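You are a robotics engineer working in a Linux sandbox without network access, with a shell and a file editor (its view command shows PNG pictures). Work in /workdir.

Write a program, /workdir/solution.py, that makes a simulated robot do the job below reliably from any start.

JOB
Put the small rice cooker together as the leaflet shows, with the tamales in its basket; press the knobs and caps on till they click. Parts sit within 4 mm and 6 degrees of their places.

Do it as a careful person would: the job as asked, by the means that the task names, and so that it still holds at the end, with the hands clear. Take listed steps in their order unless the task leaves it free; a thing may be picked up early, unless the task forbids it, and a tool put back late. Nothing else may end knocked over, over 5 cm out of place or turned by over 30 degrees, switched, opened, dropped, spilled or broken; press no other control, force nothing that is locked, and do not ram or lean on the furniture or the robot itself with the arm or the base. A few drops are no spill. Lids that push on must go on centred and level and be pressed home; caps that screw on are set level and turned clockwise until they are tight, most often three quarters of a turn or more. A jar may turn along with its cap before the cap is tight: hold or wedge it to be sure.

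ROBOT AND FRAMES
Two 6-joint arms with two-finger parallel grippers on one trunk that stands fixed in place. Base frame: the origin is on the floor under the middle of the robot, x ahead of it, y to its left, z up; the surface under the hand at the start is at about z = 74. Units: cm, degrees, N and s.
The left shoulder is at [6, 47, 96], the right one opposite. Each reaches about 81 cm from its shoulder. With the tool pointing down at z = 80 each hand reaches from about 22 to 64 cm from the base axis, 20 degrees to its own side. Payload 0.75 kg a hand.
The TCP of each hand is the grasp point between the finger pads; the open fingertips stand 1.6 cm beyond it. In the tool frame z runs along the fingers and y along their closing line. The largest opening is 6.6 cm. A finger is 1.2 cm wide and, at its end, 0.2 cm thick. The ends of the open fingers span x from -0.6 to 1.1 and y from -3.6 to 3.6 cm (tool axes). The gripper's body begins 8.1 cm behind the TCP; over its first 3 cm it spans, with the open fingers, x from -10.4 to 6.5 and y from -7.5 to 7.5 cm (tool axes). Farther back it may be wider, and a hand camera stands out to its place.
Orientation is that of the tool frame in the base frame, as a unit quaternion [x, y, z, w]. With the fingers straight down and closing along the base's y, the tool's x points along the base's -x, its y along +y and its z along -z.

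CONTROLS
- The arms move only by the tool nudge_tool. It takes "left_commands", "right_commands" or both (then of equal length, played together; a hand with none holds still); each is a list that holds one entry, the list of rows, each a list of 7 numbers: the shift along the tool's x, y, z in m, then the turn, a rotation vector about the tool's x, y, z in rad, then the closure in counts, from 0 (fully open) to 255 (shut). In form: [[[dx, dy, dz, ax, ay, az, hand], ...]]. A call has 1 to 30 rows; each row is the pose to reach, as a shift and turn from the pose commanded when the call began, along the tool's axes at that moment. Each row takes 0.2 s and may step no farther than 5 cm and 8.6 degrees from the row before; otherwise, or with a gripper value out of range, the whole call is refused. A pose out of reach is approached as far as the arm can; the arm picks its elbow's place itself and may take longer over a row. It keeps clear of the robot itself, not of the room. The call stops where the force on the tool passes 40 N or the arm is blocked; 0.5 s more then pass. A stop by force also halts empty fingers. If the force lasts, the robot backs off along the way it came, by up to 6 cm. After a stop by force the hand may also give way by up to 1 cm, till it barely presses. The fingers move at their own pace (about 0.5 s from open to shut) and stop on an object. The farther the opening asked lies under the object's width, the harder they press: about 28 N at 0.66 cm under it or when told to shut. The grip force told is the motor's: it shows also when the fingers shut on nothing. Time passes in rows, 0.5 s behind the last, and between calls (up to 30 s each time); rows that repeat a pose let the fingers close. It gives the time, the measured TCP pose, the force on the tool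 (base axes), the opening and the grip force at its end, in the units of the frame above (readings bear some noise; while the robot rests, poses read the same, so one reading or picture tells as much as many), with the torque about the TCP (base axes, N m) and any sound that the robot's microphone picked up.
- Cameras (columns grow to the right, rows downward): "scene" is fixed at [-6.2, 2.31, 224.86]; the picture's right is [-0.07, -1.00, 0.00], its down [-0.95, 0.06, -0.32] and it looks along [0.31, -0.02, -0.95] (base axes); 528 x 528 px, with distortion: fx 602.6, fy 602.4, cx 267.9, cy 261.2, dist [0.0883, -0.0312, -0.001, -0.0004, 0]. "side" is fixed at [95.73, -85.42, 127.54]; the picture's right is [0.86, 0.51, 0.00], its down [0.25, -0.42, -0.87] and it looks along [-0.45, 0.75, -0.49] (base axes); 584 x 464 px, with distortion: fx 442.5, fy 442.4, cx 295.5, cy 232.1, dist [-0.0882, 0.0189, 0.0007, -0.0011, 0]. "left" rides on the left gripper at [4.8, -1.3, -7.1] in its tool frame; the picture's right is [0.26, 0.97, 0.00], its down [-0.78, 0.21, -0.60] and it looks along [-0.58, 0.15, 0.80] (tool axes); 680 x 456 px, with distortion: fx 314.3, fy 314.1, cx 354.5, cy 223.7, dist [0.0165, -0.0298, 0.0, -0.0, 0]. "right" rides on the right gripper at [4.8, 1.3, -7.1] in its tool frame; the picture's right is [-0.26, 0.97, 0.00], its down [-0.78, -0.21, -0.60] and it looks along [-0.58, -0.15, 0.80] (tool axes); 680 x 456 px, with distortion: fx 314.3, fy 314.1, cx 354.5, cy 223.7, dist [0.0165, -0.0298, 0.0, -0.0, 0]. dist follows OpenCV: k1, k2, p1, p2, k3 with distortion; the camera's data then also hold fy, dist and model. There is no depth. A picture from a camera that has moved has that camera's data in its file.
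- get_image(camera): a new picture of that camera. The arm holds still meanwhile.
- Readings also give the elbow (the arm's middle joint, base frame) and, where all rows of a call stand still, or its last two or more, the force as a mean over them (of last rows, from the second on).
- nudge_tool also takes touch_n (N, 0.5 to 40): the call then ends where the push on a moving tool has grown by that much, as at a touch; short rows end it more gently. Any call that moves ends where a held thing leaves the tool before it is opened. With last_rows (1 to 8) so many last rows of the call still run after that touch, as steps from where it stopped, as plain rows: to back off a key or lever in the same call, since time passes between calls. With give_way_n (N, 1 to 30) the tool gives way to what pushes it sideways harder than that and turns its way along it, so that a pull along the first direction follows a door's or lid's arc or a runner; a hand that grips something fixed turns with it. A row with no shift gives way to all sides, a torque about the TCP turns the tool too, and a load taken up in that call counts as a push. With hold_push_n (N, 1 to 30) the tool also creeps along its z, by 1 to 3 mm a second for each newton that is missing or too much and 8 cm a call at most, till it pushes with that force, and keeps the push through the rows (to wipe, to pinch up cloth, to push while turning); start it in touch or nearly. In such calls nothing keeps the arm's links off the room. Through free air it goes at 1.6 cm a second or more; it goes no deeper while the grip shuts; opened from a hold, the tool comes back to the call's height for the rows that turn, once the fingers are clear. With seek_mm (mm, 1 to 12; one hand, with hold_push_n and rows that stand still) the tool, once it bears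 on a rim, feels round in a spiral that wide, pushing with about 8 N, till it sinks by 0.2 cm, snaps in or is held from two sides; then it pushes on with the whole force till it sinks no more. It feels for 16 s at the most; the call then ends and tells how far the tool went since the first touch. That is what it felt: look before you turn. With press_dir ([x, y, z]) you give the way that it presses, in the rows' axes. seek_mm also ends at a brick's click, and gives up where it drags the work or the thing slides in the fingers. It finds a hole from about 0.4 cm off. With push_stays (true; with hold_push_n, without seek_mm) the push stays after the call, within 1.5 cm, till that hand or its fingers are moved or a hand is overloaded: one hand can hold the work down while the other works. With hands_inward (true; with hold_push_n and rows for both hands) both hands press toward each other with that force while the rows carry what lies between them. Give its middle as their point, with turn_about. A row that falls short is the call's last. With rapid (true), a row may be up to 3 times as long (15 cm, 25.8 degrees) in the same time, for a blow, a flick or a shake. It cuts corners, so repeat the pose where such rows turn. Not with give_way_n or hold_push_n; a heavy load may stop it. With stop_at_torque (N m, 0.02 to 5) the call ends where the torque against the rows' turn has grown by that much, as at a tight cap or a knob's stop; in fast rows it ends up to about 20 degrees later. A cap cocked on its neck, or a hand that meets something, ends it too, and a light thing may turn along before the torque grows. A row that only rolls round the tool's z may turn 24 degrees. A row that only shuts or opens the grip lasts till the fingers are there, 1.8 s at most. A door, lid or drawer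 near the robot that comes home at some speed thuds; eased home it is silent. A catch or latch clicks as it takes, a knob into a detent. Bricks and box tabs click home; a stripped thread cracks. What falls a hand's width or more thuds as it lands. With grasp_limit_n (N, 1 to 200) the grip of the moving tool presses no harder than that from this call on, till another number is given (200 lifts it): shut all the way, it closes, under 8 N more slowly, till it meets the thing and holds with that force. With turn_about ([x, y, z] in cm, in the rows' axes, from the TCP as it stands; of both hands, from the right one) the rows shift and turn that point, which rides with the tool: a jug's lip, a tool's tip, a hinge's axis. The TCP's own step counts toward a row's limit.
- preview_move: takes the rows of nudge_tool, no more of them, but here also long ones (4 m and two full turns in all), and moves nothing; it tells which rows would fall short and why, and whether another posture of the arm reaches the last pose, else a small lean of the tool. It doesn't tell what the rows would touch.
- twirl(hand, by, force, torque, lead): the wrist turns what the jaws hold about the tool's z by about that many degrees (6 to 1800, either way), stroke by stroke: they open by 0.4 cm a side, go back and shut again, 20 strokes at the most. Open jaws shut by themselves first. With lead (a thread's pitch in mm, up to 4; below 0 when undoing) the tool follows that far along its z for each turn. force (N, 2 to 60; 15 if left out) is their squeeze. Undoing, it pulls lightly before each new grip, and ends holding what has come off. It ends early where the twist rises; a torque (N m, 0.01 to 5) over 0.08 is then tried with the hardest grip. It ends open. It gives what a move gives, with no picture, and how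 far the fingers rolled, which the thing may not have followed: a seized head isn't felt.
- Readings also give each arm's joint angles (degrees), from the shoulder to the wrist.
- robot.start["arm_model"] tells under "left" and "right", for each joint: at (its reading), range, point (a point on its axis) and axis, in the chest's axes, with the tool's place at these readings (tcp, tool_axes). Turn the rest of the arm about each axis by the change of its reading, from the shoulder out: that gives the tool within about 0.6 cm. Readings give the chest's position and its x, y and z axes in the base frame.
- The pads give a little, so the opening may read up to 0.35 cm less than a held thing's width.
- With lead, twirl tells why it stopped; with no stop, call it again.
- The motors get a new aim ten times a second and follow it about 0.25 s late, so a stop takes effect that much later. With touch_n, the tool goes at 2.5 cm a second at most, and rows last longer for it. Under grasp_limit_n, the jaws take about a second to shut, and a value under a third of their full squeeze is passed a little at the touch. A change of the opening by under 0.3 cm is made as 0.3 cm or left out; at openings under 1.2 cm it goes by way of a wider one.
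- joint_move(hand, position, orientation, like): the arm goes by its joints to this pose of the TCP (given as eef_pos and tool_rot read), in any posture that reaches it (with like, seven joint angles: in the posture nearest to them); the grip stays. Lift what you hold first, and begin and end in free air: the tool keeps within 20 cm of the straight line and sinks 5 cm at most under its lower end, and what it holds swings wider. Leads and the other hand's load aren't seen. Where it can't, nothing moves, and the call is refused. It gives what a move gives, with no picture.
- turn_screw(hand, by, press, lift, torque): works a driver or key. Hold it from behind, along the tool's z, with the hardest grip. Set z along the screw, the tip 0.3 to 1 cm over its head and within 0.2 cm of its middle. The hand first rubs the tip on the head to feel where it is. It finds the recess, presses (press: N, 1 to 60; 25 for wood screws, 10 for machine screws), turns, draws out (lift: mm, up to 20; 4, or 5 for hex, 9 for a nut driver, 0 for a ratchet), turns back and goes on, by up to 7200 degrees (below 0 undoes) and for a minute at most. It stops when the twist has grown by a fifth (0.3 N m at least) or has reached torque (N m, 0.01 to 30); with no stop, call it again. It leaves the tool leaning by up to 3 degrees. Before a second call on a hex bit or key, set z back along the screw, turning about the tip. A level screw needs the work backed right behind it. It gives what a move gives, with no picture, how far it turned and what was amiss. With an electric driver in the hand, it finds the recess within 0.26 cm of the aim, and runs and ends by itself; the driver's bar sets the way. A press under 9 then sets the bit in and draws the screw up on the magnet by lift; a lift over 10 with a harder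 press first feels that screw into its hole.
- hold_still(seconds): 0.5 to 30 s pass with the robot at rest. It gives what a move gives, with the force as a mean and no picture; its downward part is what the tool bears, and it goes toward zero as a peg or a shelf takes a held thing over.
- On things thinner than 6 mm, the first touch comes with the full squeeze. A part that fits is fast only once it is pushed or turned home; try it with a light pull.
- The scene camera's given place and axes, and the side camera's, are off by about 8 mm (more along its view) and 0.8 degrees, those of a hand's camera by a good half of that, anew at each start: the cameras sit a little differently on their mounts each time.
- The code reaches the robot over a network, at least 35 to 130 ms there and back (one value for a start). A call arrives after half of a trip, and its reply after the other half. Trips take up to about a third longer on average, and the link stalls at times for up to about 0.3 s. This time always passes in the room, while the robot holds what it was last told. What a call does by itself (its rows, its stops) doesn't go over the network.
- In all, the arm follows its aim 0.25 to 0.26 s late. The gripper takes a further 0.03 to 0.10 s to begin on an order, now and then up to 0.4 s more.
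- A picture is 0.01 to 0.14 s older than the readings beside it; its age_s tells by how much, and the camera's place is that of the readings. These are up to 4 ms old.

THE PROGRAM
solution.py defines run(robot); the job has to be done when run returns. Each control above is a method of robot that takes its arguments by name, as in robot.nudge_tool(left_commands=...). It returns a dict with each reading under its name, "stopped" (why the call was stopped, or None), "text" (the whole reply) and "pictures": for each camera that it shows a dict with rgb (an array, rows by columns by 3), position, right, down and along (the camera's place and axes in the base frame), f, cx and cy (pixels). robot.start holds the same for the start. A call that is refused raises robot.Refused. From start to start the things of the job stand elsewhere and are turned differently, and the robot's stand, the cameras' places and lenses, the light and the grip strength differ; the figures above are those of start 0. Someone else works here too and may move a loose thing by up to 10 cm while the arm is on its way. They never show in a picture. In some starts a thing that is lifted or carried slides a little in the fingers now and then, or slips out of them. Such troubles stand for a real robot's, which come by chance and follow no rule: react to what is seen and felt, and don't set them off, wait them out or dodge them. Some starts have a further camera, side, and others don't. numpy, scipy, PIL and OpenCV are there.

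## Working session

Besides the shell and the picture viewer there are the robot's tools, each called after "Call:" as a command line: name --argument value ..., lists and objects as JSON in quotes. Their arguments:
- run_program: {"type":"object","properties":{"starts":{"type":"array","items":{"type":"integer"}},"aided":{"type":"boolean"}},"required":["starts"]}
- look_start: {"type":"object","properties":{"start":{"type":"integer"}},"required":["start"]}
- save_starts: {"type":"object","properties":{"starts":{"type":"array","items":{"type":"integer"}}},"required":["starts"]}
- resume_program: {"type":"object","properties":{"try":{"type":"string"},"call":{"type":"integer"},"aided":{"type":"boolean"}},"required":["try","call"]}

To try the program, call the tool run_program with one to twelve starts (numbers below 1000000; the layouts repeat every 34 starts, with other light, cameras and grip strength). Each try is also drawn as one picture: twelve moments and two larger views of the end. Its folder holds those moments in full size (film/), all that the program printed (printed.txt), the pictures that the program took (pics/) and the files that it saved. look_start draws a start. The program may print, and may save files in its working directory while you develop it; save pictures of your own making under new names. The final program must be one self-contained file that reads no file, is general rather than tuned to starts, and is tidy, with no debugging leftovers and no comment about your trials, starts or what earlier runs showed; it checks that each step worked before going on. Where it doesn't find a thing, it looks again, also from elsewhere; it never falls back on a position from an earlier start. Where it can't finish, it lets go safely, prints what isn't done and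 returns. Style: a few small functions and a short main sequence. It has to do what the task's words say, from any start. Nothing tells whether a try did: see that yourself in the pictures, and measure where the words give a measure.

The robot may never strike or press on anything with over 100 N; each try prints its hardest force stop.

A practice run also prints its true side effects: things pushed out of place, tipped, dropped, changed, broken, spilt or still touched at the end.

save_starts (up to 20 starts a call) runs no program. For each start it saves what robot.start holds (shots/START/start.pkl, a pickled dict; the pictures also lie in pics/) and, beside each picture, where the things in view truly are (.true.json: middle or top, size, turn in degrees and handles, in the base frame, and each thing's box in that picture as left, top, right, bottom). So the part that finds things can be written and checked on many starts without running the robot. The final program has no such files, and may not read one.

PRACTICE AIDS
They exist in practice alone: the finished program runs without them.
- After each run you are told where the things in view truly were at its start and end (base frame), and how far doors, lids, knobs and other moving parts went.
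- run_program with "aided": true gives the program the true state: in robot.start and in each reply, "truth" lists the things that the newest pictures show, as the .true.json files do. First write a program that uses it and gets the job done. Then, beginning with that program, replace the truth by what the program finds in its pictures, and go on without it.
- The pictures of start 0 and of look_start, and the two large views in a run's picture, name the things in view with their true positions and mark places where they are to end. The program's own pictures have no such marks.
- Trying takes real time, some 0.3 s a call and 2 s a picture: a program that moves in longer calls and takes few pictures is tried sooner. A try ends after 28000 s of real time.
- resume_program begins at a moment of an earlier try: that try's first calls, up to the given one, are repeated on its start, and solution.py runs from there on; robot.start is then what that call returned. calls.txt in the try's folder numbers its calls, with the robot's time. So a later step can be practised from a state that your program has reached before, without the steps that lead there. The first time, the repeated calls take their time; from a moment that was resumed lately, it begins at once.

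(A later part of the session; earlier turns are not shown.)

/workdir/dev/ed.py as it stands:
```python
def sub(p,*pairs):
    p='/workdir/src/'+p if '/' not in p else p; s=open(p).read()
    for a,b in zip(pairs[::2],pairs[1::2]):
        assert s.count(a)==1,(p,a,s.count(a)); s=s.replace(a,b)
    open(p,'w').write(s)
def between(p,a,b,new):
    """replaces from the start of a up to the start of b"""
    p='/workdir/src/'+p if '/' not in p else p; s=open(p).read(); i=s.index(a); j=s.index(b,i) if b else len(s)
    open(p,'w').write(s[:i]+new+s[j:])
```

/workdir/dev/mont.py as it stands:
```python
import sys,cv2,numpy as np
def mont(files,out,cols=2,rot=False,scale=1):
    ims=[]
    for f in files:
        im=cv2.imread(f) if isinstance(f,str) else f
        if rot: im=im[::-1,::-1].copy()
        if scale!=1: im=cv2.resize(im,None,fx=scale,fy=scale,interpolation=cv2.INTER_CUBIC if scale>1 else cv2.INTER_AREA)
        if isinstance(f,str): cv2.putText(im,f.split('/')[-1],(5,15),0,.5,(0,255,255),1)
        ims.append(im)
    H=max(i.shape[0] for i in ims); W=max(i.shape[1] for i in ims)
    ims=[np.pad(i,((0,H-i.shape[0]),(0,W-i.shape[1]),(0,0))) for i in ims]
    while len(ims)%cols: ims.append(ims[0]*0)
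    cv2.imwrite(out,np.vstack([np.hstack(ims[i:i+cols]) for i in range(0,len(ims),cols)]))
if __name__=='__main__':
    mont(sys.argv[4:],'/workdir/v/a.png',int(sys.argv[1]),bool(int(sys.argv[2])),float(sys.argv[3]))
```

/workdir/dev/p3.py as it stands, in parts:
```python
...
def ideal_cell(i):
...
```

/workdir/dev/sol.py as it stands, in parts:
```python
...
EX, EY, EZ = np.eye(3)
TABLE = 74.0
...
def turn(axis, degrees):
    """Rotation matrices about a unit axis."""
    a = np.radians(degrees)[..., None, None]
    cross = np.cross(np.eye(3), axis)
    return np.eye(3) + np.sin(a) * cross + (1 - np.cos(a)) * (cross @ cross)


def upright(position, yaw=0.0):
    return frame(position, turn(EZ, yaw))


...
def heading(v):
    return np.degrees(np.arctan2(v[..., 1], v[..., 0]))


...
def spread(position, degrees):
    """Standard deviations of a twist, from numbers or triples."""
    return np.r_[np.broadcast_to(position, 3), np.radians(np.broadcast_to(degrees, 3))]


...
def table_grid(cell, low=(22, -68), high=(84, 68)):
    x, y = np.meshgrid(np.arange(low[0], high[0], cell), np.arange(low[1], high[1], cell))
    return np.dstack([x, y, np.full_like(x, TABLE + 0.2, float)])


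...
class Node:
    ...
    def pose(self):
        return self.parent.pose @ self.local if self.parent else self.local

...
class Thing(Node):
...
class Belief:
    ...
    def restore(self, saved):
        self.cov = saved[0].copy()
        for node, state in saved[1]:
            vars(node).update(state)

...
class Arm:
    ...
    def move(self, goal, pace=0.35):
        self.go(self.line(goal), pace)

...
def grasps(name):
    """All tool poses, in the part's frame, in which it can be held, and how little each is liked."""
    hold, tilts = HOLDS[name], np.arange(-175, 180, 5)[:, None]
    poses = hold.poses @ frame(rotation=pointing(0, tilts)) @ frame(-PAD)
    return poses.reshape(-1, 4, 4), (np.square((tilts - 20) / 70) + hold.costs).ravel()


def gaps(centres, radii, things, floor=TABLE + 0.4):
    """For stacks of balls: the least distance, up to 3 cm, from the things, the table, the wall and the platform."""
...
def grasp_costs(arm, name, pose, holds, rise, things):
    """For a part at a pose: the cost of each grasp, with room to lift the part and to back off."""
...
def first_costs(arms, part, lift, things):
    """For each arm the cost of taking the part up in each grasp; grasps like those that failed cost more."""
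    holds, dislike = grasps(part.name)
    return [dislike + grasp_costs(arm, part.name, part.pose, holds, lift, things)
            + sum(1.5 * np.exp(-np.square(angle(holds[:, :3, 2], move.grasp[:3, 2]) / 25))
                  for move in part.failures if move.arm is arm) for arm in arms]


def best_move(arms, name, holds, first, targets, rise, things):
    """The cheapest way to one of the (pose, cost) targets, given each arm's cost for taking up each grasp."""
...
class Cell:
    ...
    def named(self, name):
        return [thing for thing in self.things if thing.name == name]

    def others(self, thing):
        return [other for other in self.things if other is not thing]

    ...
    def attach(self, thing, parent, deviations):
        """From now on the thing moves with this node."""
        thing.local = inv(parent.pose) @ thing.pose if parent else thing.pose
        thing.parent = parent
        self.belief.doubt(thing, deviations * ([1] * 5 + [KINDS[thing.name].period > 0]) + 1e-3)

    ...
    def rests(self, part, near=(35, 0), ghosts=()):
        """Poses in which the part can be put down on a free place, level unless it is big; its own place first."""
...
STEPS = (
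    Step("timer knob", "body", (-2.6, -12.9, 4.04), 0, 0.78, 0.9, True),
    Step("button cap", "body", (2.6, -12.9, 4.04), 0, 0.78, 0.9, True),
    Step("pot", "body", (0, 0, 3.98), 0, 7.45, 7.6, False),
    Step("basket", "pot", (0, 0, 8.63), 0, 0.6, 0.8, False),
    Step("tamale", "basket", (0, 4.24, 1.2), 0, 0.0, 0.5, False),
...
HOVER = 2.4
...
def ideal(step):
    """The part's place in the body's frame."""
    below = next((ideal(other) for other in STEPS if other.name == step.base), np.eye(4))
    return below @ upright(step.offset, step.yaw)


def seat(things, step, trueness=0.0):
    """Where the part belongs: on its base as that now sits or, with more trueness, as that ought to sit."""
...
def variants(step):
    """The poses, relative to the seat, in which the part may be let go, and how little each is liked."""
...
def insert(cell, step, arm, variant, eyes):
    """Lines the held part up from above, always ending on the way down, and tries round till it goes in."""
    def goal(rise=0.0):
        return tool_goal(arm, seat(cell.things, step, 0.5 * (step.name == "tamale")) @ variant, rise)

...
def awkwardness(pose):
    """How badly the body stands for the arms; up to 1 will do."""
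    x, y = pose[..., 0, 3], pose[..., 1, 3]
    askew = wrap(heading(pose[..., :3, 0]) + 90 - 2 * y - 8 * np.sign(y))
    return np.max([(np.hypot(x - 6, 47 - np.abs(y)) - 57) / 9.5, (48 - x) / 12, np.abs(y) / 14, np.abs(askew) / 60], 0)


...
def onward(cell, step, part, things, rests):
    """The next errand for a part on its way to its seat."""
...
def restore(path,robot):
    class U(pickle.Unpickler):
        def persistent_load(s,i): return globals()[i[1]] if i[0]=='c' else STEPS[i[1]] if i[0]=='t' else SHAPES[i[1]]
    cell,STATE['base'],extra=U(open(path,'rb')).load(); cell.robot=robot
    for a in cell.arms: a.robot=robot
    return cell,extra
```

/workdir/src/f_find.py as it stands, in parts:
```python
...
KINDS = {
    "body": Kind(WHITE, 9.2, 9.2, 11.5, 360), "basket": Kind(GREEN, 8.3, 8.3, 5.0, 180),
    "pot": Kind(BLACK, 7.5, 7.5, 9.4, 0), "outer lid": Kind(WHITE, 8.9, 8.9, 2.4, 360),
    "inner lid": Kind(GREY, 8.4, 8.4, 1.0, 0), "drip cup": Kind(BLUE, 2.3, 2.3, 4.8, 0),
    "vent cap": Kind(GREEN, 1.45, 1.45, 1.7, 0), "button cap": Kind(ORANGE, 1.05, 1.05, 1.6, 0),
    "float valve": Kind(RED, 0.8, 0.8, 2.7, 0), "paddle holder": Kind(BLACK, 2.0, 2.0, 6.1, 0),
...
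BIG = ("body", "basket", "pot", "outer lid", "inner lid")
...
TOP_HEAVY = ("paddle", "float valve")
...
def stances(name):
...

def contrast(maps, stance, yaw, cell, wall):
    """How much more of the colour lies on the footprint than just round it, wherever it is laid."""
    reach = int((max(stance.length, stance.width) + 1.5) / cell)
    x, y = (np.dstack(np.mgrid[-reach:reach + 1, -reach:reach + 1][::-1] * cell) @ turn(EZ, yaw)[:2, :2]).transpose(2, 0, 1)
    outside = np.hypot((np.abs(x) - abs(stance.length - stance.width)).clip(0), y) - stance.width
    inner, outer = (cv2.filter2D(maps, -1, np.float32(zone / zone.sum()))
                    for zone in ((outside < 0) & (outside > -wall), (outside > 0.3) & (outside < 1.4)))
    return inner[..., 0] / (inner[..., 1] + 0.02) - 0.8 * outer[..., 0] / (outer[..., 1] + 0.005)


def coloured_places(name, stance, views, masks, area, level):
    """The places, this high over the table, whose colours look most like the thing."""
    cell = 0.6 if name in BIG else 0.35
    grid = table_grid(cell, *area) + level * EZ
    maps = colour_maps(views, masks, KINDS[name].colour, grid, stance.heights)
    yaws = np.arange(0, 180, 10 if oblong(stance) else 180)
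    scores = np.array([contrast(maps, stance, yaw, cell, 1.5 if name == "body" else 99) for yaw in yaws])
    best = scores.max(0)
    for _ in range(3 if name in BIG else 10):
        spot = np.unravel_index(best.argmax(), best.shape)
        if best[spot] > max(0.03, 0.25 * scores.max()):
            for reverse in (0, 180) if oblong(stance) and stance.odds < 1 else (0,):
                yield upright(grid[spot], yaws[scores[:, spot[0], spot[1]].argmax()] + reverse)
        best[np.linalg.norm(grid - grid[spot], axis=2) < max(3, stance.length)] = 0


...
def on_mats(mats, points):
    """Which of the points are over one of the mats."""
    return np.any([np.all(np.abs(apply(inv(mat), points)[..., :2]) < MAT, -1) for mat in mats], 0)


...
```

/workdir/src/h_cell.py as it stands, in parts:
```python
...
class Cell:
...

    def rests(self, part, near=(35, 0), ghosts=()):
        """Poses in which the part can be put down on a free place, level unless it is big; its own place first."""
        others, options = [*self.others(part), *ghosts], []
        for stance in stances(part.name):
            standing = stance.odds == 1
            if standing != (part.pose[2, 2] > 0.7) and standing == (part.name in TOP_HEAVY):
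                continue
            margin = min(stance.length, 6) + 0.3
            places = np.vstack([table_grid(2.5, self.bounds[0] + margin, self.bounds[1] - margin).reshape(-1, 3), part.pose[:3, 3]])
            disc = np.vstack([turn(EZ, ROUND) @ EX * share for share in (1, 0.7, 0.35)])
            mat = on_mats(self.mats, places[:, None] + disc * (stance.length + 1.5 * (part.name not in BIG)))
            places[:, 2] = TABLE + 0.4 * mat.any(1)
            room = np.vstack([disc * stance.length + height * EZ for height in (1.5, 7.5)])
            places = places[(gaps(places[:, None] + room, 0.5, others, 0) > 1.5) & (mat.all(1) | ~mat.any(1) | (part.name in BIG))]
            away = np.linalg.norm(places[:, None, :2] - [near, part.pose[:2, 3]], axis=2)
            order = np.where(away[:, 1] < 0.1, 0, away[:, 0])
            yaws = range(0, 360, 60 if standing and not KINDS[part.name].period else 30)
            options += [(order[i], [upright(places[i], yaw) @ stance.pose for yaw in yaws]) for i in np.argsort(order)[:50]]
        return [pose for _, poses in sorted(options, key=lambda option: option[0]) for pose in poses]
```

```bash
cd /workdir; cp solution.py solution_031.py; ls runs/031_start1008 runs/031_start1008/pics | head -150; tail -130 runs/031_start1008/calls.txt | cut -c1-110
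```

```text
runs/031_start1008:
calls.txt
film
film.png
pics
printed.txt
solution.py

runs/031_start1008/pics:
000_left.json
000_left.png
000_right.json
000_right.png
000_scene.json
000_scene.png
000_side.json
000_side.png
007_scene.json
007_scene.png
011_left.json
011_left.png
013_left.json
013_left.png
016_left.json
016_left.png
018_left.json
018_left.png
021_left.json
021_left.png
023_left.json
023_left.png
026_left.json
026_left.png
031_right.json
031_right.png
033_right.json
033_right.png
036_right.json
036_right.png
038_right.json
038_right.png
041_right.json
041_right.png
043_right.json
043_right.png
046_right.json
046_right.png
051_scene.json
051_scene.png
052_right.json
052_right.png
054_right.json
054_right.png
072_left.json
072_left.png
073_right.json
073_right.png
078_scene.json
078_scene.png
079_right.json
079_right.png
081_right.json
081_right.png
084_right.json
084_right.png
089_right.json
089_right.png
091_right.json
091_right.png
103_right.json
103_right.png
108_scene.json
108_scene.png
109_left.json
109_left.png
112_left.json
112_left.png
115_left.json
115_left.png
119_left.json
119_left.png
121_left.json
121_left.png
131_left.json
131_left.png
136_scene.json
136_scene.png
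137_left.json
137_left.png
139_left.json
139_left.png
142_left.json
142_left.png
148_left.json
148_left.png
149_right.json
149_right.png
151_left.json
151_left.png
152_right.json
152_right.png
159_left.json
159_left.png
160_right.json
160_right.png
165_left.json
165_left.png
166_right.json
166_right.png
171_scene.json
171_scene.png
172_right.json
172_right.png
176_right.json
176_right.png
179_right.json
179_right.png
185_right.json
185_right.png
186_left.json
186_left.png
188_right.json
188_right.png
189_left.json
189_left.png
193_right.json
193_right.png
194_left.json
194_left.png
198_right.json
198_right.png
199_left.json
199_left.png
204_right.json
204_right.png
205_left.json
205_left.png
211_scene.json
211_scene.png
212_right.json
212_right.png
216_right.json
216_right.png
220_right.json
220_right.png
225_right.json
225_right.png
226_left.json
226_left.png
228_right.json
162 302.0 s get_image
163 304.5 s nudge_tool
164 305.5 s nudge_tool
165 307.1 s nudge_tool
166 307.2 s get_image
167 307.3 s get_image
168 309.9 s nudge_tool
169 310.9 s nudge_tool
170 310.9 s get_image
171 311.1 s get_image
172 313.2 s nudge_tool
173 315.6 s nudge_tool
174 319.8 s nudge_tool
175 321.1 s nudge_tool
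176 321.1 s get_image
177 321.3 s get_image
178 328.7 s nudge_tool
179 329.9 s nudge_tool
180 333.7 s nudge_tool
181 335.7 s nudge_tool
182 335.8 s get_image
183 335.9 s get_image
184 338.3 s nudge_tool
185 339.3 s nudge_tool
186 341.1 s nudge_tool
187 341.2 s get_image
188 343.4 s nudge_tool
189 345.8 s nudge_tool
190 347.8 s nudge_tool
191 347.9 s get_image
192 351.6 s nudge_tool
193 354.4 s nudge_tool
194 356.6 s nudge_tool
195 356.7 s get_image
196 356.8 s get_image
197 359.7 s nudge_tool
198 359.8 s get_image
199 359.9 s get_image
200 362.5 s nudge_tool
201 364.5 s nudge_tool
202 364.6 s get_image
203 364.8 s get_image
204 367.3 s nudge_tool
205 368.9 s nudge_tool
206 369.0 s get_image
207 369.1 s get_image
208 371.3 s nudge_tool
209 373.7 s nudge_tool
210 373.8 s get_image
211 373.9 s get_image
212 404.9 s nudge_tool
213 405.9 s nudge_tool
214 409.1 s nudge_tool
215 410.9 s nudge_tool
216 411.0 s get_image
217 413.4 s nudge_tool
218 413.5 s get_image
219 444.5 s nudge_tool
220 445.5 s nudge_tool
221 447.5 s nudge_tool
222 447.6 s get_image
223 450.0 s nudge_tool
224 450.1 s get_image
225 481.1 s nudge_tool
226 482.1 s nudge_tool
227 483.9 s nudge_tool
228 484.0 s get_image
229 487.0 s nudge_tool
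230 487.1 s get_image
231 518.0 s nudge_tool
232 519.0 s nudge_tool
233 522.2 s nudge_tool
234 522.3 s get_image
235 524.7 s nudge_tool
236 524.8 s get_image
237 555.8 s nudge_tool
238 556.8 s nudge_tool
239 559.2 s nudge_tool
240 559.3 s get_image
241 562.1 s nudge_tool
242 562.2 s get_image
243 593.2 s nudge_tool
244 594.2 s nudge_tool
245 595.8 s nudge_tool
246 595.9 s get_image
247 598.8 s nudge_tool
248 598.9 s get_image
249 602.4 s nudge_tool
250 602.5 s get_image
251 606.1 s nudge_tool
252 606.2 s get_image
253 637.2 s nudge_tool
254 638.2 s nudge_tool
255 641.0 s nudge_tool
256 641.1 s get_image
257 644.2 s nudge_tool
258 644.3 s get_image
259 675.3 s nudge_tool
260 676.3 s nudge_tool
261 679.0 s nudge_tool
262 679.0 s get_image
263 681.9 s nudge_tool
264 682.0 s get_image
265 713.0 s nudge_tool
266 714.0 s nudge_tool
267 716.0 s nudge_tool
268 716.1 s get_image
269 719.3 s nudge_tool
270 719.4 s get_image
271 750.4 s nudge_tool
272 751.4 s nudge_tool
273 754.2 s nudge_tool
274 754.3 s get_image
275 756.7 s nudge_tool
276 756.8 s get_image
277 787.8 s nudge_tool
278 788.9 s nudge_tool
279 790.7 s nudge_tool
280 790.8 s get_image
281 794.1 s nudge_tool
282 794.2 s get_image
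283 825.2 s nudge_tool
284 826.2 s nudge_tool
285 829.8 s nudge_tool
286 829.9 s get_image
287 833.2 s nudge_tool
288 833.3 s get_image
289 835.0 s nudge_tool
290 837.6 s nudge_tool
291 838.6 s nudge_tool
```

View /workdir/runs/031_start1008/film.png

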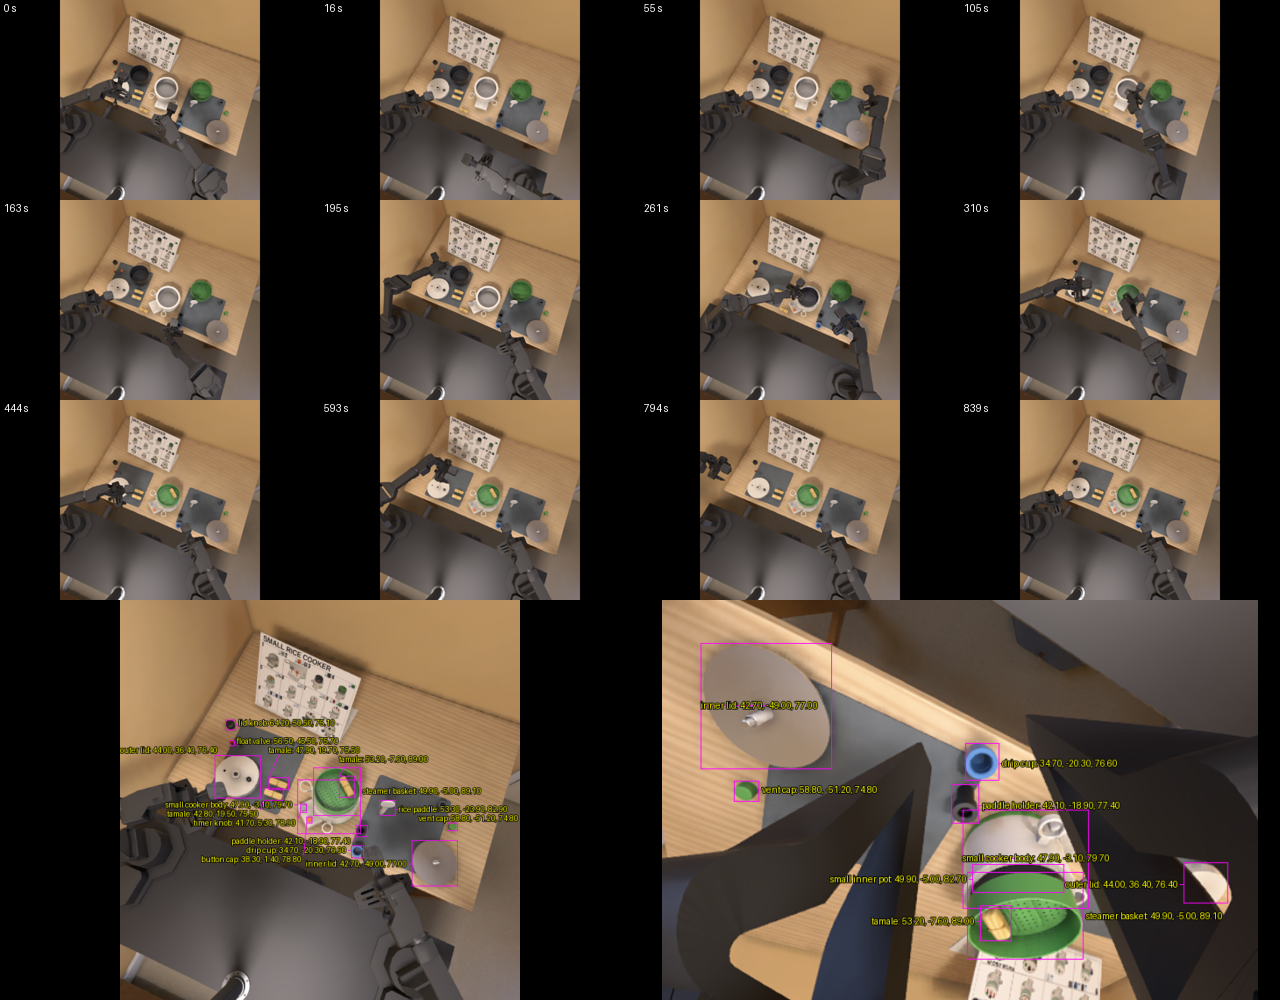

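```bash
cd /workdir/dev; cat p5.py | head -60; echo ------; cat p3.py; echo -----; cat p1.py | head -60
```

```text
"""why a plan fails, from a checkpoint: p5.py run ck name"""
from off import *
import sol
def load_ck(run,ck):
    log=load_log('/workdir/runs/%s/log.pkl'%run); r=Stub(log); r.log=[0]; sol.STATE['robot']=r
    return restore('/workdir/runs/%s/ck_%s.pkl'%(run,ck),r)[0],log
def why(c,part):
    name=part.name; G,_=grasps(name); print(name,part.pose[:3,3])
    for a in c.arms:
        T=part.pose@G; ok=np.isfinite(strain(a.solve(T))+strain(a.solve(shifted(T,2*EZ))))&(T[:,2,2]<-.2)
        if not ok.any(): print('  ',a.name,'no IK'); continue
        cen,r=a.balls(a.solve(T[ok]),HOLDS[name].width+HOLDS[name].room); r-=.2*(r<.3); fl=min(lowest(name,part.pose),74.4)
        g=np.array([gaps(cen,r,[],fl)]+[gaps(cen,r,[t],0) for t in c.things]); b=g.min(0).argmax()
        print('  ',a.name,ok.sum(),'best',g[:,b].min().round(2),(['room']+[t.name for t in c.things])[g[:,b].argmin()],'az',heading(T[ok][b,:3,2]).round(),'tilt',angle(T[ok][b,:3,2],-EZ).round(),'direct',np.isfinite(grasp_costs(a,name,part.pose,G,2,c.others(part))).sum())
if __name__=='__main__':
    c,log=load_ck(sys.argv[1],sys.argv[2]); step=STEPS[int(sys.argv[2])]
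    for t in c.things: print(t.name,t.pose[:3,3].round(1),angle(t.pose[:3,2],EZ).round(),end='; ')
    print()
    for p in c.named(step.name):
        if p.parent is None: why(c,p)
    G,_=grasps(step.name)
    for a in c.arms: print('place',a.name,min((x+grasp_costs(a,step.name,seat(c.things,step)@v,G,step.clear+HOVER,c.things)).min() for v,x in variants(step)))
------
"""offline: plans and routes on the true layouts, with an ideal arm"""
from p1 import *
import sol
sol.note=lambda *a:None
sol.check=sol.checkpoint=lambda *a:None
def mats_of(i):
    import glob,os
    for f in sorted(glob.glob('runs/01[56]*/ck_37.pkl')):
        if int(f.split('start')[1].split('/')[0])%34==i:
            import sol
            return restore(f,None)[0].mats
    return np.zeros(table_grid(1).shape[:2],bool)
def ideal_cell(i):
    c=Cell(R); c.things=things_of(i)
    for t in c.things:
        if t.tilt>45:
            st=stances(t.name)[1]; t.local=upright((*t.raw['centre'][:2],t.raw['foot_top_z'][0]),LIE.get((i,t.name),0))@st.pose
    c.things.append(Thing('leaflet',frame((max(67,c.named('body')[0].pose[0,3]+18),22,74),turn(EY,28.6))))
    for n in KINDS:
        while n not in FIXTURES and len(c.named(n))<1+2*(n=='tamale'): print(i,'missing',n); c.things.append(Thing(n,upright((30,-50+5*len(c.things)%100,74))))
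    taken=np.vstack([apply(t.pose,t.shape.corners)[:,:2] for t in c.things]); c.bounds=np.array([taken.min(0),taken.max(0)]).clip((24,-58),(72,58))
    c.mats=mats_of(i)
    for a in c.arms:
        a.joints.read=spot(a,*REST); a.reply=dict(a.reply)
        def go(path,pace=1,a=a): a.joints.read=path[-1]; a.n=getattr(a,'n',0)+1
        def fingers(o,a=a,**k): a.reply[a.name+'_opening']=o if o>0 else HOLDS[c.want].width
        a.go=go; a.set_fingers=fingers; a.push=lambda f,a=a:setattr(a,'clicked',True)
    c.view=lambda *a:None; c.track=lambda *a:.7; c.refresh=lambda *a:None; c.search=lambda t:c.lost.discard(t)
    return c
LIE={(14,'paddle'):-105,(27,'paddle'):-109,(26,'paddle'):-116,(15,'paddle'):-52,(32,'paddle'):8,(25,'float valve'):-21}
sol.see_cooker=sol.see_table=sol.review=lambda *a:None
def sim(i):
    c=ideal_cell(i); out=[]; t0=time.time()
    def pk(cell,part,m):
        c.want=part.name; out.append('%s:%s%.1f%s'%(part.name[:2]+part.name[-1],m.arm.name[0].upper(),m.cost,'' if m.final else '>(%d,%d,%d)'%(*m.target[:2,3],heading(m.target[:3,0])))); PICK(cell,part,m)
    sol.reach_for=pk; sol.note=lambda *a:out.append('(%s)'%a[1]) if a[0]=='TROUBLE' else out.append('[%s]'%str(a[1:])) if a[0]=='stand' else None
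    try: assemble(c)
    except Trouble as e: out.append('FAIL')
    out=[o for k,o in enumerate(out) if o not in out[:k]]
    print(i,c.named('body')[0].pose[:2,3].round(),' '.join(o for o in out if not(o[-1].isdigit() and ':' in o and float(o.split(':')[1][1:])<2.5+1*(o[:2]=='ta'))),'%.0fs'%(time.time()-t0),flush=True)
PICK=sol.reach_for
if __name__=='__main__':
    for i in sys.argv[1:]: sim(int(i))
-----
"""reachability of the seats"""
from off import *
sys.path.insert(0,'..'); import os; os.chdir('..'); from truths import load
import pickle
def things_of(i):
    T=truth_things(load(i))
    return T
start=pickle.load(open('shots/0/start.pkl','rb'))
class R: start=start
b=Belief(); arms=[Arm(R,b,h) for h in('left','right')]
zp=3.6; zb=zp+8.66; zi=zb+4.28; zo=zi+.2
SEATS=[('timer knob',(-2.6,-12.9,4.04),0,.9),('button cap',(2.6,-12.9,4.04),0,.9),('pot',(0,0,zp+.5),0,7.5),('basket',(0,0,zb),0,.8),
('tamale',(0,0,zb+1),0,4),('tamale',(0,4.26,zb+1),0,4),('tamale',(0,-4.26,zb+1),0,4),('inner lid',(0,0,zi),0,.8),('outer lid',(0,0,zo),0,5),('float valve',(-5.5,0,zo+1.18),0,1.3),('vent cap',(5.5,0,zo+2.4),0,1.2),('lid knob',(0,0,zi+4.2),0,1),
('paddle holder',(9.3,-8.4,3.95),0,4.5),('drip cup',(-9.3,-8.4,5.22),0,3.2),('paddle',(9.3,-8.4,4.2),48,6)]
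if __name__=='__main__':
  for i in range(34):
    T=things_of(i); body=[t for t in T if t.name=='body'][0]; world=[body]; out=[]
    for n,p,yaw,depth in SEATS:
        goal=body.pose@upright(p,yaw); G=grasps(n); s=''
        for a in arms:
            c=grasp_costs(a,n,goal,goal@G,depth+1.2,world); ok=np.isfinite(c)
            s+=a.name[0].upper()+'%d'%np.degrees(np.arccos(-G[ok,2,2].min())).round() if ok.any() else '-'
        out.append(n[:2]+n[-1]+':'+s); world.append(Thing(n,goal))
    print(i,body.pose[:2,3].round(),' '.join(out),flush=True)
```

```bash
cd /workdir/dev; cat p16.py; echo -----; cat p15.py; echo ----; cat p14.py; echo; cat p2.py
```

```text
from p3 import *
for i in sys.argv[1:]:
    c=ideal_cell(int(i)); body=c.named('body')[0]; print(i,body.pose[:3,3],heading(body.pose[:3,0]).round(),'awk %.2f'%awkwardness(body.pose),c.bounds.ravel())
    for p in loose_parts(c):
        if np.linalg.norm(p.pose[:3,3]-body.pose[:3,3])<24:
            f=lambda th:np.min(first_costs(c.arms,p,lift_of(p),th)).round(1)
            v=f([]),f([body]),f(finished(body.pose)),f(c.others(p))
            if max(v)>3: print('  ',p.name,p.pose[:2,3],'free,body,finished,all now',*v)
    if len(sys.argv)==2:
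        S=stands(c,body,c.others(body)); print(len(S))
        for k,(pose,bl) in enumerate(S[:600]):
            s=strands(c,pose)
            if k<8 or not s: print(k,pose[:2,3],heading(pose[:3,0]).round(),[b.name for b in bl],s,strands(c,pose,True))
            if not s and k>100: break
-----
from p5 import *
import resource
c,log=load_ck('015_start7',37)
taken=np.vstack([apply(t.pose,t.shape.corners)[:,:2] for t in c.things]); c.bounds=np.array([taken.min(0),taken.max(0)]).clip((24,-58),(72,58))
print(resource.getrusage(0).ru_maxrss/1e3); t=time.time(); e=bring_round(c); print(time.time()-t, e and e.move.target[:2,3], resource.getrusage(0).ru_maxrss/1e3)
----
from p3 import *
c=ideal_cell(0)
def costs(pose):
    things=[Thing('body',pose)]; out=[]
    for s in STEPS:
        goal=pose@ideal(s); G,dis=grasps(s.name); V=variants(s)
        if not KINDS[s.name].period: V=V[:1]
        if s.name=='tamale': V=[v for v in V if v[0][0,0]>0]
        out.append([min((x+dis+grasp_costs(a,s.name,goal@v,G,s.clear+HOVER,things)).min() for v,x in V) for a in c.arms])
        things.append(Thing(s.name,goal))
    return np.array(out)
for x in map(int,sys.argv[1:]):
  for y in (0,4,8):
    s=''
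    for yaw in (-135,-110,-90,-70,-45,-20):
        C=costs(upright((x,y,74),yaw)); one=''.join(('L' if C[i,1]>4 else '')+('R' if C[i,0]>4 else '') or '.' for i in (0,1,2,3,7,8,9,10,11,12,13,14))
        s+=' %d: %.1f %s |'%(yaw,C[4:7].min(1).max(),one)
    print(x,y,s,flush=True)

from p1 import *
G=grasps('tamale'); G=G[G[:,2,2]<-.5]
def lanes(pose):
    world=[Thing('body',pose),Thing('basket',pose@upright((0,0,zb)))]; out=[]
    for y in (4.26,0,-4.26):
        best=(np.inf,'--')
        for lean in (0,7,-7,14,-14,21,-21,28,-28):
          for drop in (.1,.6):
            goal=pose@frame((0,y,zb+1+drop+.61*abs(np.sin(np.radians(lean)))),turn(EX,lean))
            for a in arms:
                c=grasp_costs(a,'tamale',goal,goal@G,1.5,world)+abs(lean)/10+drop; k=c.argmin()
                if c[k]<best[0]: best=(c[k],'%s l%d d%.1f t%d x%.0f c%.1f'%(a.name[0],lean,drop,np.degrees(np.arccos(-G[k,2,2])).round(),apply(G[k],PAD)[0]*np.sign(G[k,0,2]),c[k]))
        out.append(best[1])
    return out
for i in (0,1,2,3,4,6,7,10,12,13,16,17,22,24,27,29,31):
    body=[t for t in things_of(i) if t.name=='body'][0]
    print(i,body.pose[:2,3].round(),lanes(body.pose),flush=True)
```

```bash
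cd /workdir/dev; export OMP_NUM_THREADS=1; cat > w3.py <<'E'
"""cost of the three lanes (filled in the order far, near, middle) over body poses"""
from p1 import *
import time
def lanes(pose,order=(4,5,6)):
    things=[Thing('body',pose)]+[Thing(s.name,pose@ideal(s)) for s in STEPS[:4]]; out=[]
    G,dis=grasps('tamale')
    for k in order:
        s=STEPS[k]; goal=pose@ideal(s); V=[v for v in variants(s) if v[0][0,0]>0]
        out.append([min((x+dis+grasp_costs(a,s.name,goal@v,G,s.clear+HOVER,things)).min() for v,x in V) for a in arms])
        things.append(Thing('tamale',goal))
    return np.array(out)
if __name__=='__main__':
    for p,yaw in (((49.9,-5.0),-130),((49.9,-5.0),-120),((49.9,-5.0),-110),((49.9,-5.0),-140),((51.1,6),-122),((53.4,6.7),-52)):
        t=time.time(); pose=upright((*p,74),yaw); print(p,yaw,'awk %.2f'%awkwardness(pose),lanes(pose).round(1).tolist(),round(time.time()-t,1))
E
python w3.py
```

```text
(49.9, -5.0) -130 awk 0.40 [[inf, 0.5], [inf, 0.5], [inf, 0.4]] 0.9
(49.9, -5.0) -120 awk 0.40 [[inf, 0.7], [inf, 0.4], [inf, 0.4]] 1.1
(49.9, -5.0) -110 awk 0.40 [[7.4, 0.8], [inf, 0.4], [inf, 0.4]] 1.2
(49.9, -5.0) -140 awk 0.53 [[inf, 0.5], [inf, 0.5], [inf, 0.4]] 0.8
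(51.1, 6) -122 awk 0.87 [[4.8, 2.4], [0.7, 1.8], [2.9, 0.8]] 1.1
(53.4, 6.7) -52 awk 0.55 [[0.8, inf], [0.6, inf], [0.4, inf]] 0.8
```

```bash
cd /workdir/dev; export OMP_NUM_THREADS=1; cat off.py; ls ../runs | awk -F'start' '{print $0, $2%34}' | awk '$2==22'; cat > w4.py <<'E'
from p5 import *
import glob,os
for d in sorted(glob.glob('/workdir/runs/0[23]*/ck_3[67].pkl')):
    n=int(d.split('start')[1].split('/')[0])
    try: c=restore(d,None)[0]
    except Exception as e: print(d,repr(e)); continue
    if isinstance(c.mats,list): print(d.split('/')[3],n%34,c.bounds.ravel().round(1),[(m[:2,3].round().tolist(),round(heading(m[:3,0]))) for m in c.mats],c.named('body')[0].pose[:2,3].round(1),round(awkwardness(c.named('body')[0].pose),2))
E
python w4.py
```

```text
"""offline helpers"""
from sol import *
from mont import mont
import glob,sys
NAMES={'small cooker body':'body','small inner pot':'pot','steamer basket':'basket','rice paddle':'paddle'}
def truth_things(tr):
    out=[]
    for t in tr:
        n=NAMES.get(t['name'],t['name']); R=turn(EZ,t['yaw']); p=np.array(t['centre'])-EZ*t['size'][2]/2
        if t['tilt']==0: p[2]=t['foot_top_z'][0]
        if n=='body': p=p+R@[.15,2.7,0]
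        th=Thing(n,frame(p,R)); th.tilt=t['tilt']; th.raw=t; out.append(th)
    return out
def all_truth(log):
    T={}
    for n,k,o,t in log:
        for x in o.get('truth') or []:
            if not any(y['name']==x['name'] and np.linalg.norm(np.subtract(x['centre'],y['centre']))<1 for y in T.values()): T[len(T)]=x
    return truth_things(T.values())
def draw(view,things,others=None,s=1):
    im=view.rgb[:,:,::-1].copy(); im[view.free==0]=im[view.free==0]//2+np.uint8([40,0,0])
    im=cv2.resize(im,None,fx=s,fy=s,interpolation=cv2.INTER_CUBIC)
    for t in things:
        _,px,n,w=view.outline(t,things if others is None else others)
        for p,ww in zip(px,w): cv2.circle(im,tuple(np.int32(((p+.5)*s-.5)*16)),10*s+4,(255,0,255) if ww==1 else (0,255,255),-1,cv2.LINE_AA,4)
    return im
class Stub:
    def __init__(s,log): s.start=log[0][2]
def shots(log,tags=('tour',)):
    out=[]
    for n,k,o,t in log:
        if n=='nudge_tool': last=o
        if n=='get_image' and t in tags:
            h=k['camera']; s=1 if h=='left' else -1
            q=joint_angles(inv(frame((6,47*s,96)))@frame(last[h+'_eef_pos'],Rotation.from_quat(last[h+'_tool_rot']).as_matrix()))
            out.append((h,q,last[h+'_opening'],o['pictures'][h]))
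    return out
class Replay:
    def __init__(s,log): s.start=log[0][2]; s.all=log; s.i=0; s.log=log[:1]
    def __getattr__(s,name):
        def f(**k):
            s.i+=1; assert s.all[s.i][0]==name,(s.i,name); s.log=s.all[:s.i+1]; return s.all[s.i][2]
        return f
def pictures(log):
    """index, hand, q, opening, picture, truth"""
    out=[]
    for i,(n,k,o,t) in enumerate(log):
        if n!='get_image': last=o
        elif k['camera']!='scene':
            h=k['camera']; s=1 if h=='left' else -1
            qs={g:joint_angles(inv(frame(np.add(log[0][2]['chest position'],(6,47*(1 if g=='left' else -1),0))))@frame(last[g+'_eef_pos'],Rotation.from_quat(last[g+'_tool_rot']).as_matrix())) for g in('left','right')}
            out.append((i,h,qs,last,o['pictures'][h],o.get('truth')))
    return out
def refcell(run):
    log=load_log('/workdir/runs/%s/log.pkl'%run); ref=Cell(Stub(log))
    for a,(o,b,c) in zip(ref.arms,pickle.load(open('/workdir/runs/%s/ref.pkl'%run,'rb'))):
        a.joints.offsets,a.base.local,a.camera.local=o,b,c
        for n in (a.joints,a.base,a.camera): ref.belief.doubt(n,np.ones(6)*1e-4)
    return ref,{p[0]:p for p in pictures(log)}
def refview(ref,p):
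    i,h,qs,last,pic,tr=p
    for a in ref.arms: a.reply=last; a.stand(qs[a.name]); a.tool.local=np.eye(4); ref.belief.doubt(a.tool,spread(0.04,0.1))
    ref.things=truth_things([x for x in tr if NAMES.get(x['name'],x['name']) in SHAPES])
    return ref.view(ref.arms[h=='right'],pic)
018_start22 22
028_start226 22
031_start1008 22
027_start208 4 [ 37.2 -49.4  72.   57.3] [([57.0, 34.0], 0), ([60.0, -32.0], -2)] [60.2  4.3] 1.26
027_start213 9 [ 28.  -55.9  72.   45.9] [([46.0, 31.0], 2), ([49.0, -32.0], 2)] [51.9 -0.2] 0.9
027_start214 10 [ 27.7 -48.2  72.   57. ] [([48.0, 34.0], 0), ([48.0, -29.0], 0)] [50.7  0. ] 1.51
027_start215 11 [ 27.5 -58.   72.   49.8] [([48.0, 29.0], 0), ([49.0, -37.0], 0)] [51.9  0.1] 0.91
027_start216 12 [ 32.  -48.7  72.   58. ] [([53.0, 34.0], 0), ([53.0, -28.0], 0)] [56.8  2.7] 1.09
027_start220 16 [ 29.9 -54.8  72.   53.5] [([51.0, 34.0], 0), ([53.0, -28.0], 0)] [57.   2.7] 1.12
027_start221 17 [ 28.1 -48.8  72.   58. ] [([49.0, 39.0], 2), ([48.0, -23.0], 0)] [47.8  9.5] 2.57
027_start222 18 [ 26.6 -40.8  72.   57.8] [([47.0, 39.0], 0), ([45.0, -23.0], 0)] [50.   8.3] 0.59
028_start223 19 [ 28.6 -54.9  72.   45.7] [([47.0, 30.0], 4), ([51.0, -32.0], 2)] [51.2 -0.5] 0.83
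028_start224 20 [ 26.5 -57.6  72.   51.9] [([48.0, 29.0], -2), ([47.0, -34.0], 0)] [49.3 -2.4] 0.54
028_start225 21 [ 28.2 -51.5  72.   56.2] [([48.0, 29.0], 0), ([48.0, -35.0], 0)] [49.2 -1.1] 0.64
028_start226 22 [ 33.6 -57.6  72.   52.4] [([51.0, 30.0], 4), ([53.0, -33.0], 0)] [56.5 -1. ] 1.19
028_start227 23 [ 26.6 -52.   72.   52.1] [([47.0, 29.0], 0), ([49.0, -35.0], -4)] [50.4 -2.1] 0.65
028_start228 24 [ 32.6 -54.1  72.   57.1] [([53.0, 34.0], -2), ([56.0, -28.0], 0)] [55.9  4.4] 0.91
030_start229 25 [ 29.  -54.8  72.   48.8] [([48.0, 30.0], 0), ([49.0, -36.0], 2)] [51.3 -3.8] 0.59
030_start231 27 [ 32.1 -54.1  72.   58. ] [([52.0, 34.0], 0), ([48.0, -28.0], 0)] [55.3  3.3] 0.94
030_start232 28 [ 26.7 -57.7  72.   50.6] [([49.0, 28.0], 0), ([48.0, -35.0], 0)] [50.6 -2.6] 0.63
030_start234 30 [ 28.3 -56.4  72.   45.7] [([47.0, 30.0], 0), ([47.0, -33.0], 0)] [49.7 -3.9] 0.46
030_start236 32 [ 27.5 -55.6  72.   54.4] [([47.0, 28.0], 0), ([46.0, -33.0], 2)] [50.8 -1.5] 0.72
030_start237 33 [ 27.5 -54.5  72.   54.7] [([49.0, 33.0], 2), ([48.0, -34.0], 0)] [51.1  0.2] 0.84
030_start238 0 [ 26.3 -56.9  72.   52. ] [([47.0, 29.0], 0), ([46.0, -32.0], 4)] [51.6 -0.1] 0.89
030_start239 1 [ 26.1 -52.5  72.   54.7] [([47.0, 29.0], 0), ([47.0, -33.0], 0)] [49.6 -2.1] 0.59
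```

View /workdir/runs/031_start1008/pics/211_scene.png

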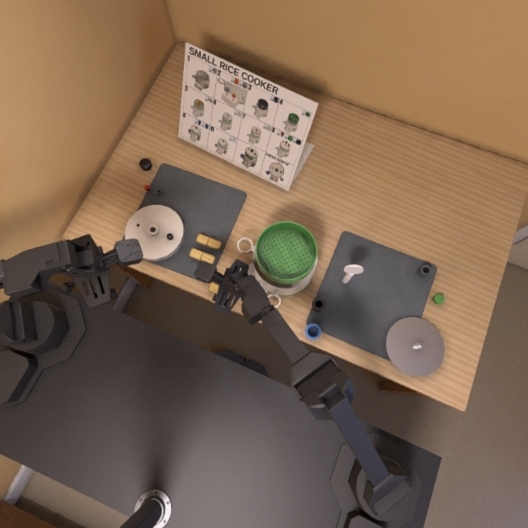

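```bash
cd /workdir/dev; export OMP_NUM_THREADS=1; cat > w5.py <<'E'
from p3 import *
import p3
def state(drop=0):
    c=ideal_cell(22); c.mats=[upright((51,30,74),4),upright((53,-33,74),0)]; c.bounds=np.array([[33.6,-57.6],[72,52.4]])
    body=c.named('body')[0]; body.local=upright((49.9,-5,74),-130)
    T=sorted(c.named('tamale'),key=lambda t:t.pose[0,3])
    for s in STEPS[:5]:
        p=T[0] if s.name=='tamale' else c.named(s.name)[0]
        p.local=seat(c.things,s); c.attach(p,c.named(s.base)[0],spread(.1,1)); p.step=s; p.clicked=s.click
    return c,T
if __name__=='__main__':
    c,T=state()
    for t in c.things: print(t.name,t.pose[:3,3].round(1),end='; ')
    step=STEPS[5]
    for part in T[1:]:
        G,dis=grasps('tamale'); print('\n',part.pose[:3,3],[x.min().round(1) for x in first_costs(c.arms,part,2,c.others(part))])
        R=c.rests(part); goal=seat(c.things,step); targets=[(goal@p,x) for p,x in variants(step)]
        first=first_costs(c.arms,part,2,c.others(part))
        last=[dis+np.min([x+grasp_costs(a,'tamale',t,G,step.clear+HOVER,c.others(part)) for t,x in targets],0) for a in c.arms]
        for k in range(0,len(R),12):
            o=[(best_move(c.arms[:1],'tamale',G,first[:1],[(r,0)],2,c.others(part)).cost,best_move(c.arms[1:],'tamale',G,last[1:],[(r,0)],2,c.others(part)).cost) for r in R[k:k+6]]
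            print(R[k][:2,3].round(1),' '.join('%4.1f/%4.1f'%x for x in o))
            if k>12*14: break
        break
E
python w5.py
```

```text
body [49.9 -5.  74. ]; pot [49.9 -5.  78. ]; basket [49.9 -5.  86.6]; tamale [53.1 -7.7 87.8]; tamale [42.5 19.5 74.4]; tamale [47.6 19.7 74.4]; inner lid [ 42.7 -49.   74.4]; outer lid [43.5 36.4 74.4]; float valve [55.8 45.7 74.4]; drip cup [ 34.7 -20.3  74.2]; paddle holder [ 42.1 -18.9  74.4]; paddle [ 53.3 -23.9  74.4]; lid knob [64.2 50.5 74. ]; vent cap [ 58.8 -51.2  74. ]; timer knob [41.7  5.3 78. ]; button cap [38.3  1.3 78. ]; leaflet [74.3 22.  74. ]; 
 [42.5 19.5 74.4] [np.float64(0.4), np.float64(inf)]
[57.8  9.1]  3.5/ inf  3.7/ inf  3.4/ inf  1.2/ inf  1.0/ inf  2.2/ inf
[60.3  6.6]  inf/ inf  inf/ inf  inf/ inf  inf/ inf  1.8/ inf  3.8/ inf
[60.3  9.1]  3.7/ inf  4.3/ inf  inf/ inf  2.8/ inf  1.0/ inf  1.7/ inf
[ 45.3 -25.9]  inf/ 1.2  inf/ 1.5  inf/ 0.9  inf/ 0.9  inf/ 0.9  inf/ 0.9
[62.8  4.1]  inf/ inf  inf/ inf  inf/ inf  inf/ inf  8.2/ inf  inf/ inf
[62.8  6.6]  inf/ inf  inf/ inf  inf/ inf  inf/ inf  1.5/ inf  3.2/ inf
[62.8  9.1]  3.5/ inf  inf/ inf  inf/ inf  inf/ inf  1.2/ inf  1.0/ inf
[ 42.8 -28.4]  inf/ 0.9  inf/ 1.0  inf/ 0.9  inf/ 0.9  inf/ 0.9  inf/ 0.9
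[55.3 21.6]  0.8/ inf  0.8/ inf  0.8/ inf  0.9/ inf  0.9/ inf  0.9/ inf
[ 45.3 -28.4]  inf/ 0.9  inf/ 1.1  inf/ 0.9  inf/ 0.9  inf/ 0.9  inf/ 0.9
[65.3 -0.9]  inf/ inf  inf/ inf  inf/ inf  inf/ inf  inf/ inf  inf/ inf
[65.3  1.6]  inf/ inf  inf/ inf  inf/ inf  inf/ inf  inf/ inf  inf/ inf
[65.3 -3.4]  inf/ inf  inf/ inf  inf/ inf  inf/ inf  inf/ inf  inf/ inf
[65.3  4.1]  inf/ inf  inf/ inf  inf/ inf  inf/ inf  inf/ inf  7.1/ inf
[65.3 -5.9]  inf/ inf  inf/ inf  inf/ inf  inf/ inf  inf/ inf  inf/ inf
[65.3  6.6]  inf/ inf  inf/ inf  inf/ inf  inf/ inf  inf/ inf  2.7/ inf
```

```bash
cd /workdir/dev; export OMP_NUM_THREADS=1; cat > /tmp/e4.py <<'E'
import sys; sys.path.insert(0,'/workdir/dev')
from ed import *
between('f_find.py','def contrast','    inner, outer = (cv2','''def footprint(stance, yaw, cell):
    """A small map of how far each cell lies outside the footprint."""
    reach = int((max(stance.length, stance.width) + 1.5) / cell)
    x, y = (np.dstack(np.mgrid[-reach:reach + 1, -reach:reach + 1][::-1] * cell) @ turn(EZ, yaw)[:2, :2]).transpose(2, 0, 1)
    return np.hypot((np.abs(x) - abs(stance.length - stance.width)).clip(0), y) - stance.width


def contrast(maps, outside, wall):
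    """How much more of the colour lies on the footprint than just round it, wherever it is laid."""
''')
sub('f_find.py','contrast(maps, stance, yaw, cell, 1.5','contrast(maps, footprint(stance, yaw, cell), 1.5')
between('h_cell.py','    def rests(',None,'''    def rests(self, part, near=(35, 0), ghosts=()):
        """Poses in which the part can be put down on a free place, level if it might tip; its own place first."""
        def all_over(mask, margin):
            return cv2.erode(np.uint8(mask), np.uint8(outside < margin), borderValue=0) > 0

        grid, options = table_grid(0.5), []
        free = gaps(grid[:, :, None] + np.outer((1.5, 7.5), EZ), 0.5, [*self.others(part), *ghosts], 0) > 1.5
        mat, safe = on_mats(self.mats, grid), np.all((grid[..., :2] > self.bounds[0]) & (grid[..., :2] < self.bounds[1]), 2)
        away, own = (np.linalg.norm(grid[..., :2] - point, axis=2) for point in (near, part.pose[:2, 3]))
        order = np.where(own == own.min(), 0, np.where(np.all(grid[..., :2] % 2 == 0, 2), away, np.inf))
        for stance in stances(part.name):
            standing = stance.odds == 1
            if standing != (part.pose[2, 2] > 0.7) and standing == (part.name in TOP_HEAVY):
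                continue
            for yaw in range(0, 360, 60 if standing and not KINDS[part.name].period else 30):
                outside = footprint(stance, yaw, 0.5)
                bare, covered = all_over(~mat, 1.5), all_over(mat, 1.5)
                costs = order + ~(bare | covered) * (0 if part.name in BIG else 6 if part.name == "tamale" else np.inf)
                fits = all_over(free, 0.2) & all_over(safe, min(6 - stance.width, 0) + 0.1) & np.isfinite(costs)
                options += [(cost, (x, y, TABLE + 0.4 * raised), yaw, stance)
                            for cost, (x, y, _), raised in zip(costs[fits], grid[fits], ~bare[fits])]
        return [upright(place, yaw) @ stance.pose for _, place, yaw, stance in sorted(options, key=lambda option: option[0])[:600]]
''')
E
python /tmp/e4.py; sed -i 's/costs = order + ~(bare | covered) \* (0 if part.name in BIG else 6 if part.name == "tamale" else np.inf)/costs = order + np.where(bare | covered | (part.name in BIG), 0, 6 if part.name == "tamale" else np.inf)/' ../src/h_cell.py; cd ..; python build.py -m rec.py dbg.py; cd dev; cat > w6.py <<'E'
from w5 import *
c,T=state()
for part in T[1:]:
    t=time.time(); R=c.rests(part); print(len(R),time.time()-t,[(*r[:2,3].tolist(),round(heading(r[:3,0]))) for r in R[:40]])
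    e=onward(c,STEPS[5],part,c.others(part),R); print(e.move.cost,e.move.arm and e.move.arm.name,e.move.arm and (e.move.target[:3,3],heading(e.move.target[:3,0])),time.time()-t)
E
python w6.py
```

```text
600 0.1316530704498291 [(42.5, 19.5, 90), (42.5, 19.5, -90), (38.0, -14.0, 0), (38.0, -14.0, 180), (36.0, 10.0, 90), (36.0, 10.0, -90), (36.0, 12.0, 90), (36.0, 12.0, -90), (38.0, 12.0, 0), (38.0, 12.0, 30), (38.0, 12.0, 60), (38.0, 12.0, 90), (38.0, 12.0, 180), (38.0, 12.0, -150), (38.0, 12.0, -120), (38.0, 12.0, -90), (40.0, 12.0, 0), (40.0, 12.0, 30), (40.0, 12.0, 180), (40.0, 12.0, -150), (42.0, 12.0, 0), (42.0, 12.0, 180), (36.0, 14.0, 90), (36.0, 14.0, -90), (38.0, 20.0, 90), (38.0, 20.0, -90), (38.0, 14.0, 0), (38.0, 14.0, 30), (38.0, 14.0, 60), (38.0, 14.0, 90), (38.0, 14.0, 120), (38.0, 14.0, 150), (38.0, 14.0, 180), (38.0, 14.0, -150), (38.0, 14.0, -120), (38.0, 14.0, -90), (38.0, 14.0, -60), (38.0, 14.0, -30), (40.0, 20.0, 60), (40.0, 20.0, 90)]
3.979454472962302 left (array([36. , 10. , 74.4]), np.float64(-90.00000000000001)) 3.893099069595337
600 0.11820054054260254 [(38.0, -14.0, 0), (38.0, -14.0, 180), (36.0, 10.0, 90), (36.0, 10.0, -90), (36.0, 12.0, 90), (36.0, 12.0, -90), (38.0, 12.0, 0), (38.0, 12.0, 90), (38.0, 12.0, 180), (38.0, 12.0, -90), (40.0, 12.0, 180), (36.0, 14.0, 90), (36.0, 14.0, -90), (38.0, 14.0, 120), (38.0, 14.0, -60), (36.0, 16.0, 90), (36.0, 16.0, -90), (56.0, 8.0, 120), (56.0, 8.0, -60), (50.0, 18.0, 0), (50.0, 18.0, 180), (58.0, 6.0, 120), (58.0, 6.0, 150), (58.0, 6.0, -60), (58.0, 6.0, -30), (48.0, 20.0, 90), (48.0, 20.0, -90), (36.0, 18.0, 90), (36.0, 18.0, -90), (56.0, 12.0, 0), (56.0, 12.0, 180), (58.0, 8.0, 0), (58.0, 8.0, 30), (58.0, 8.0, 60), (58.0, 8.0, 90), (58.0, 8.0, 120), (58.0, 8.0, 150), (58.0, 8.0, 180), (58.0, 8.0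, -150), (58.0, 8.0, -120)]
3.9794544729622374 left (array([36. , 10. , 74.4]), np.float64(-90.00000000000001)) 2.6572396755218506
```

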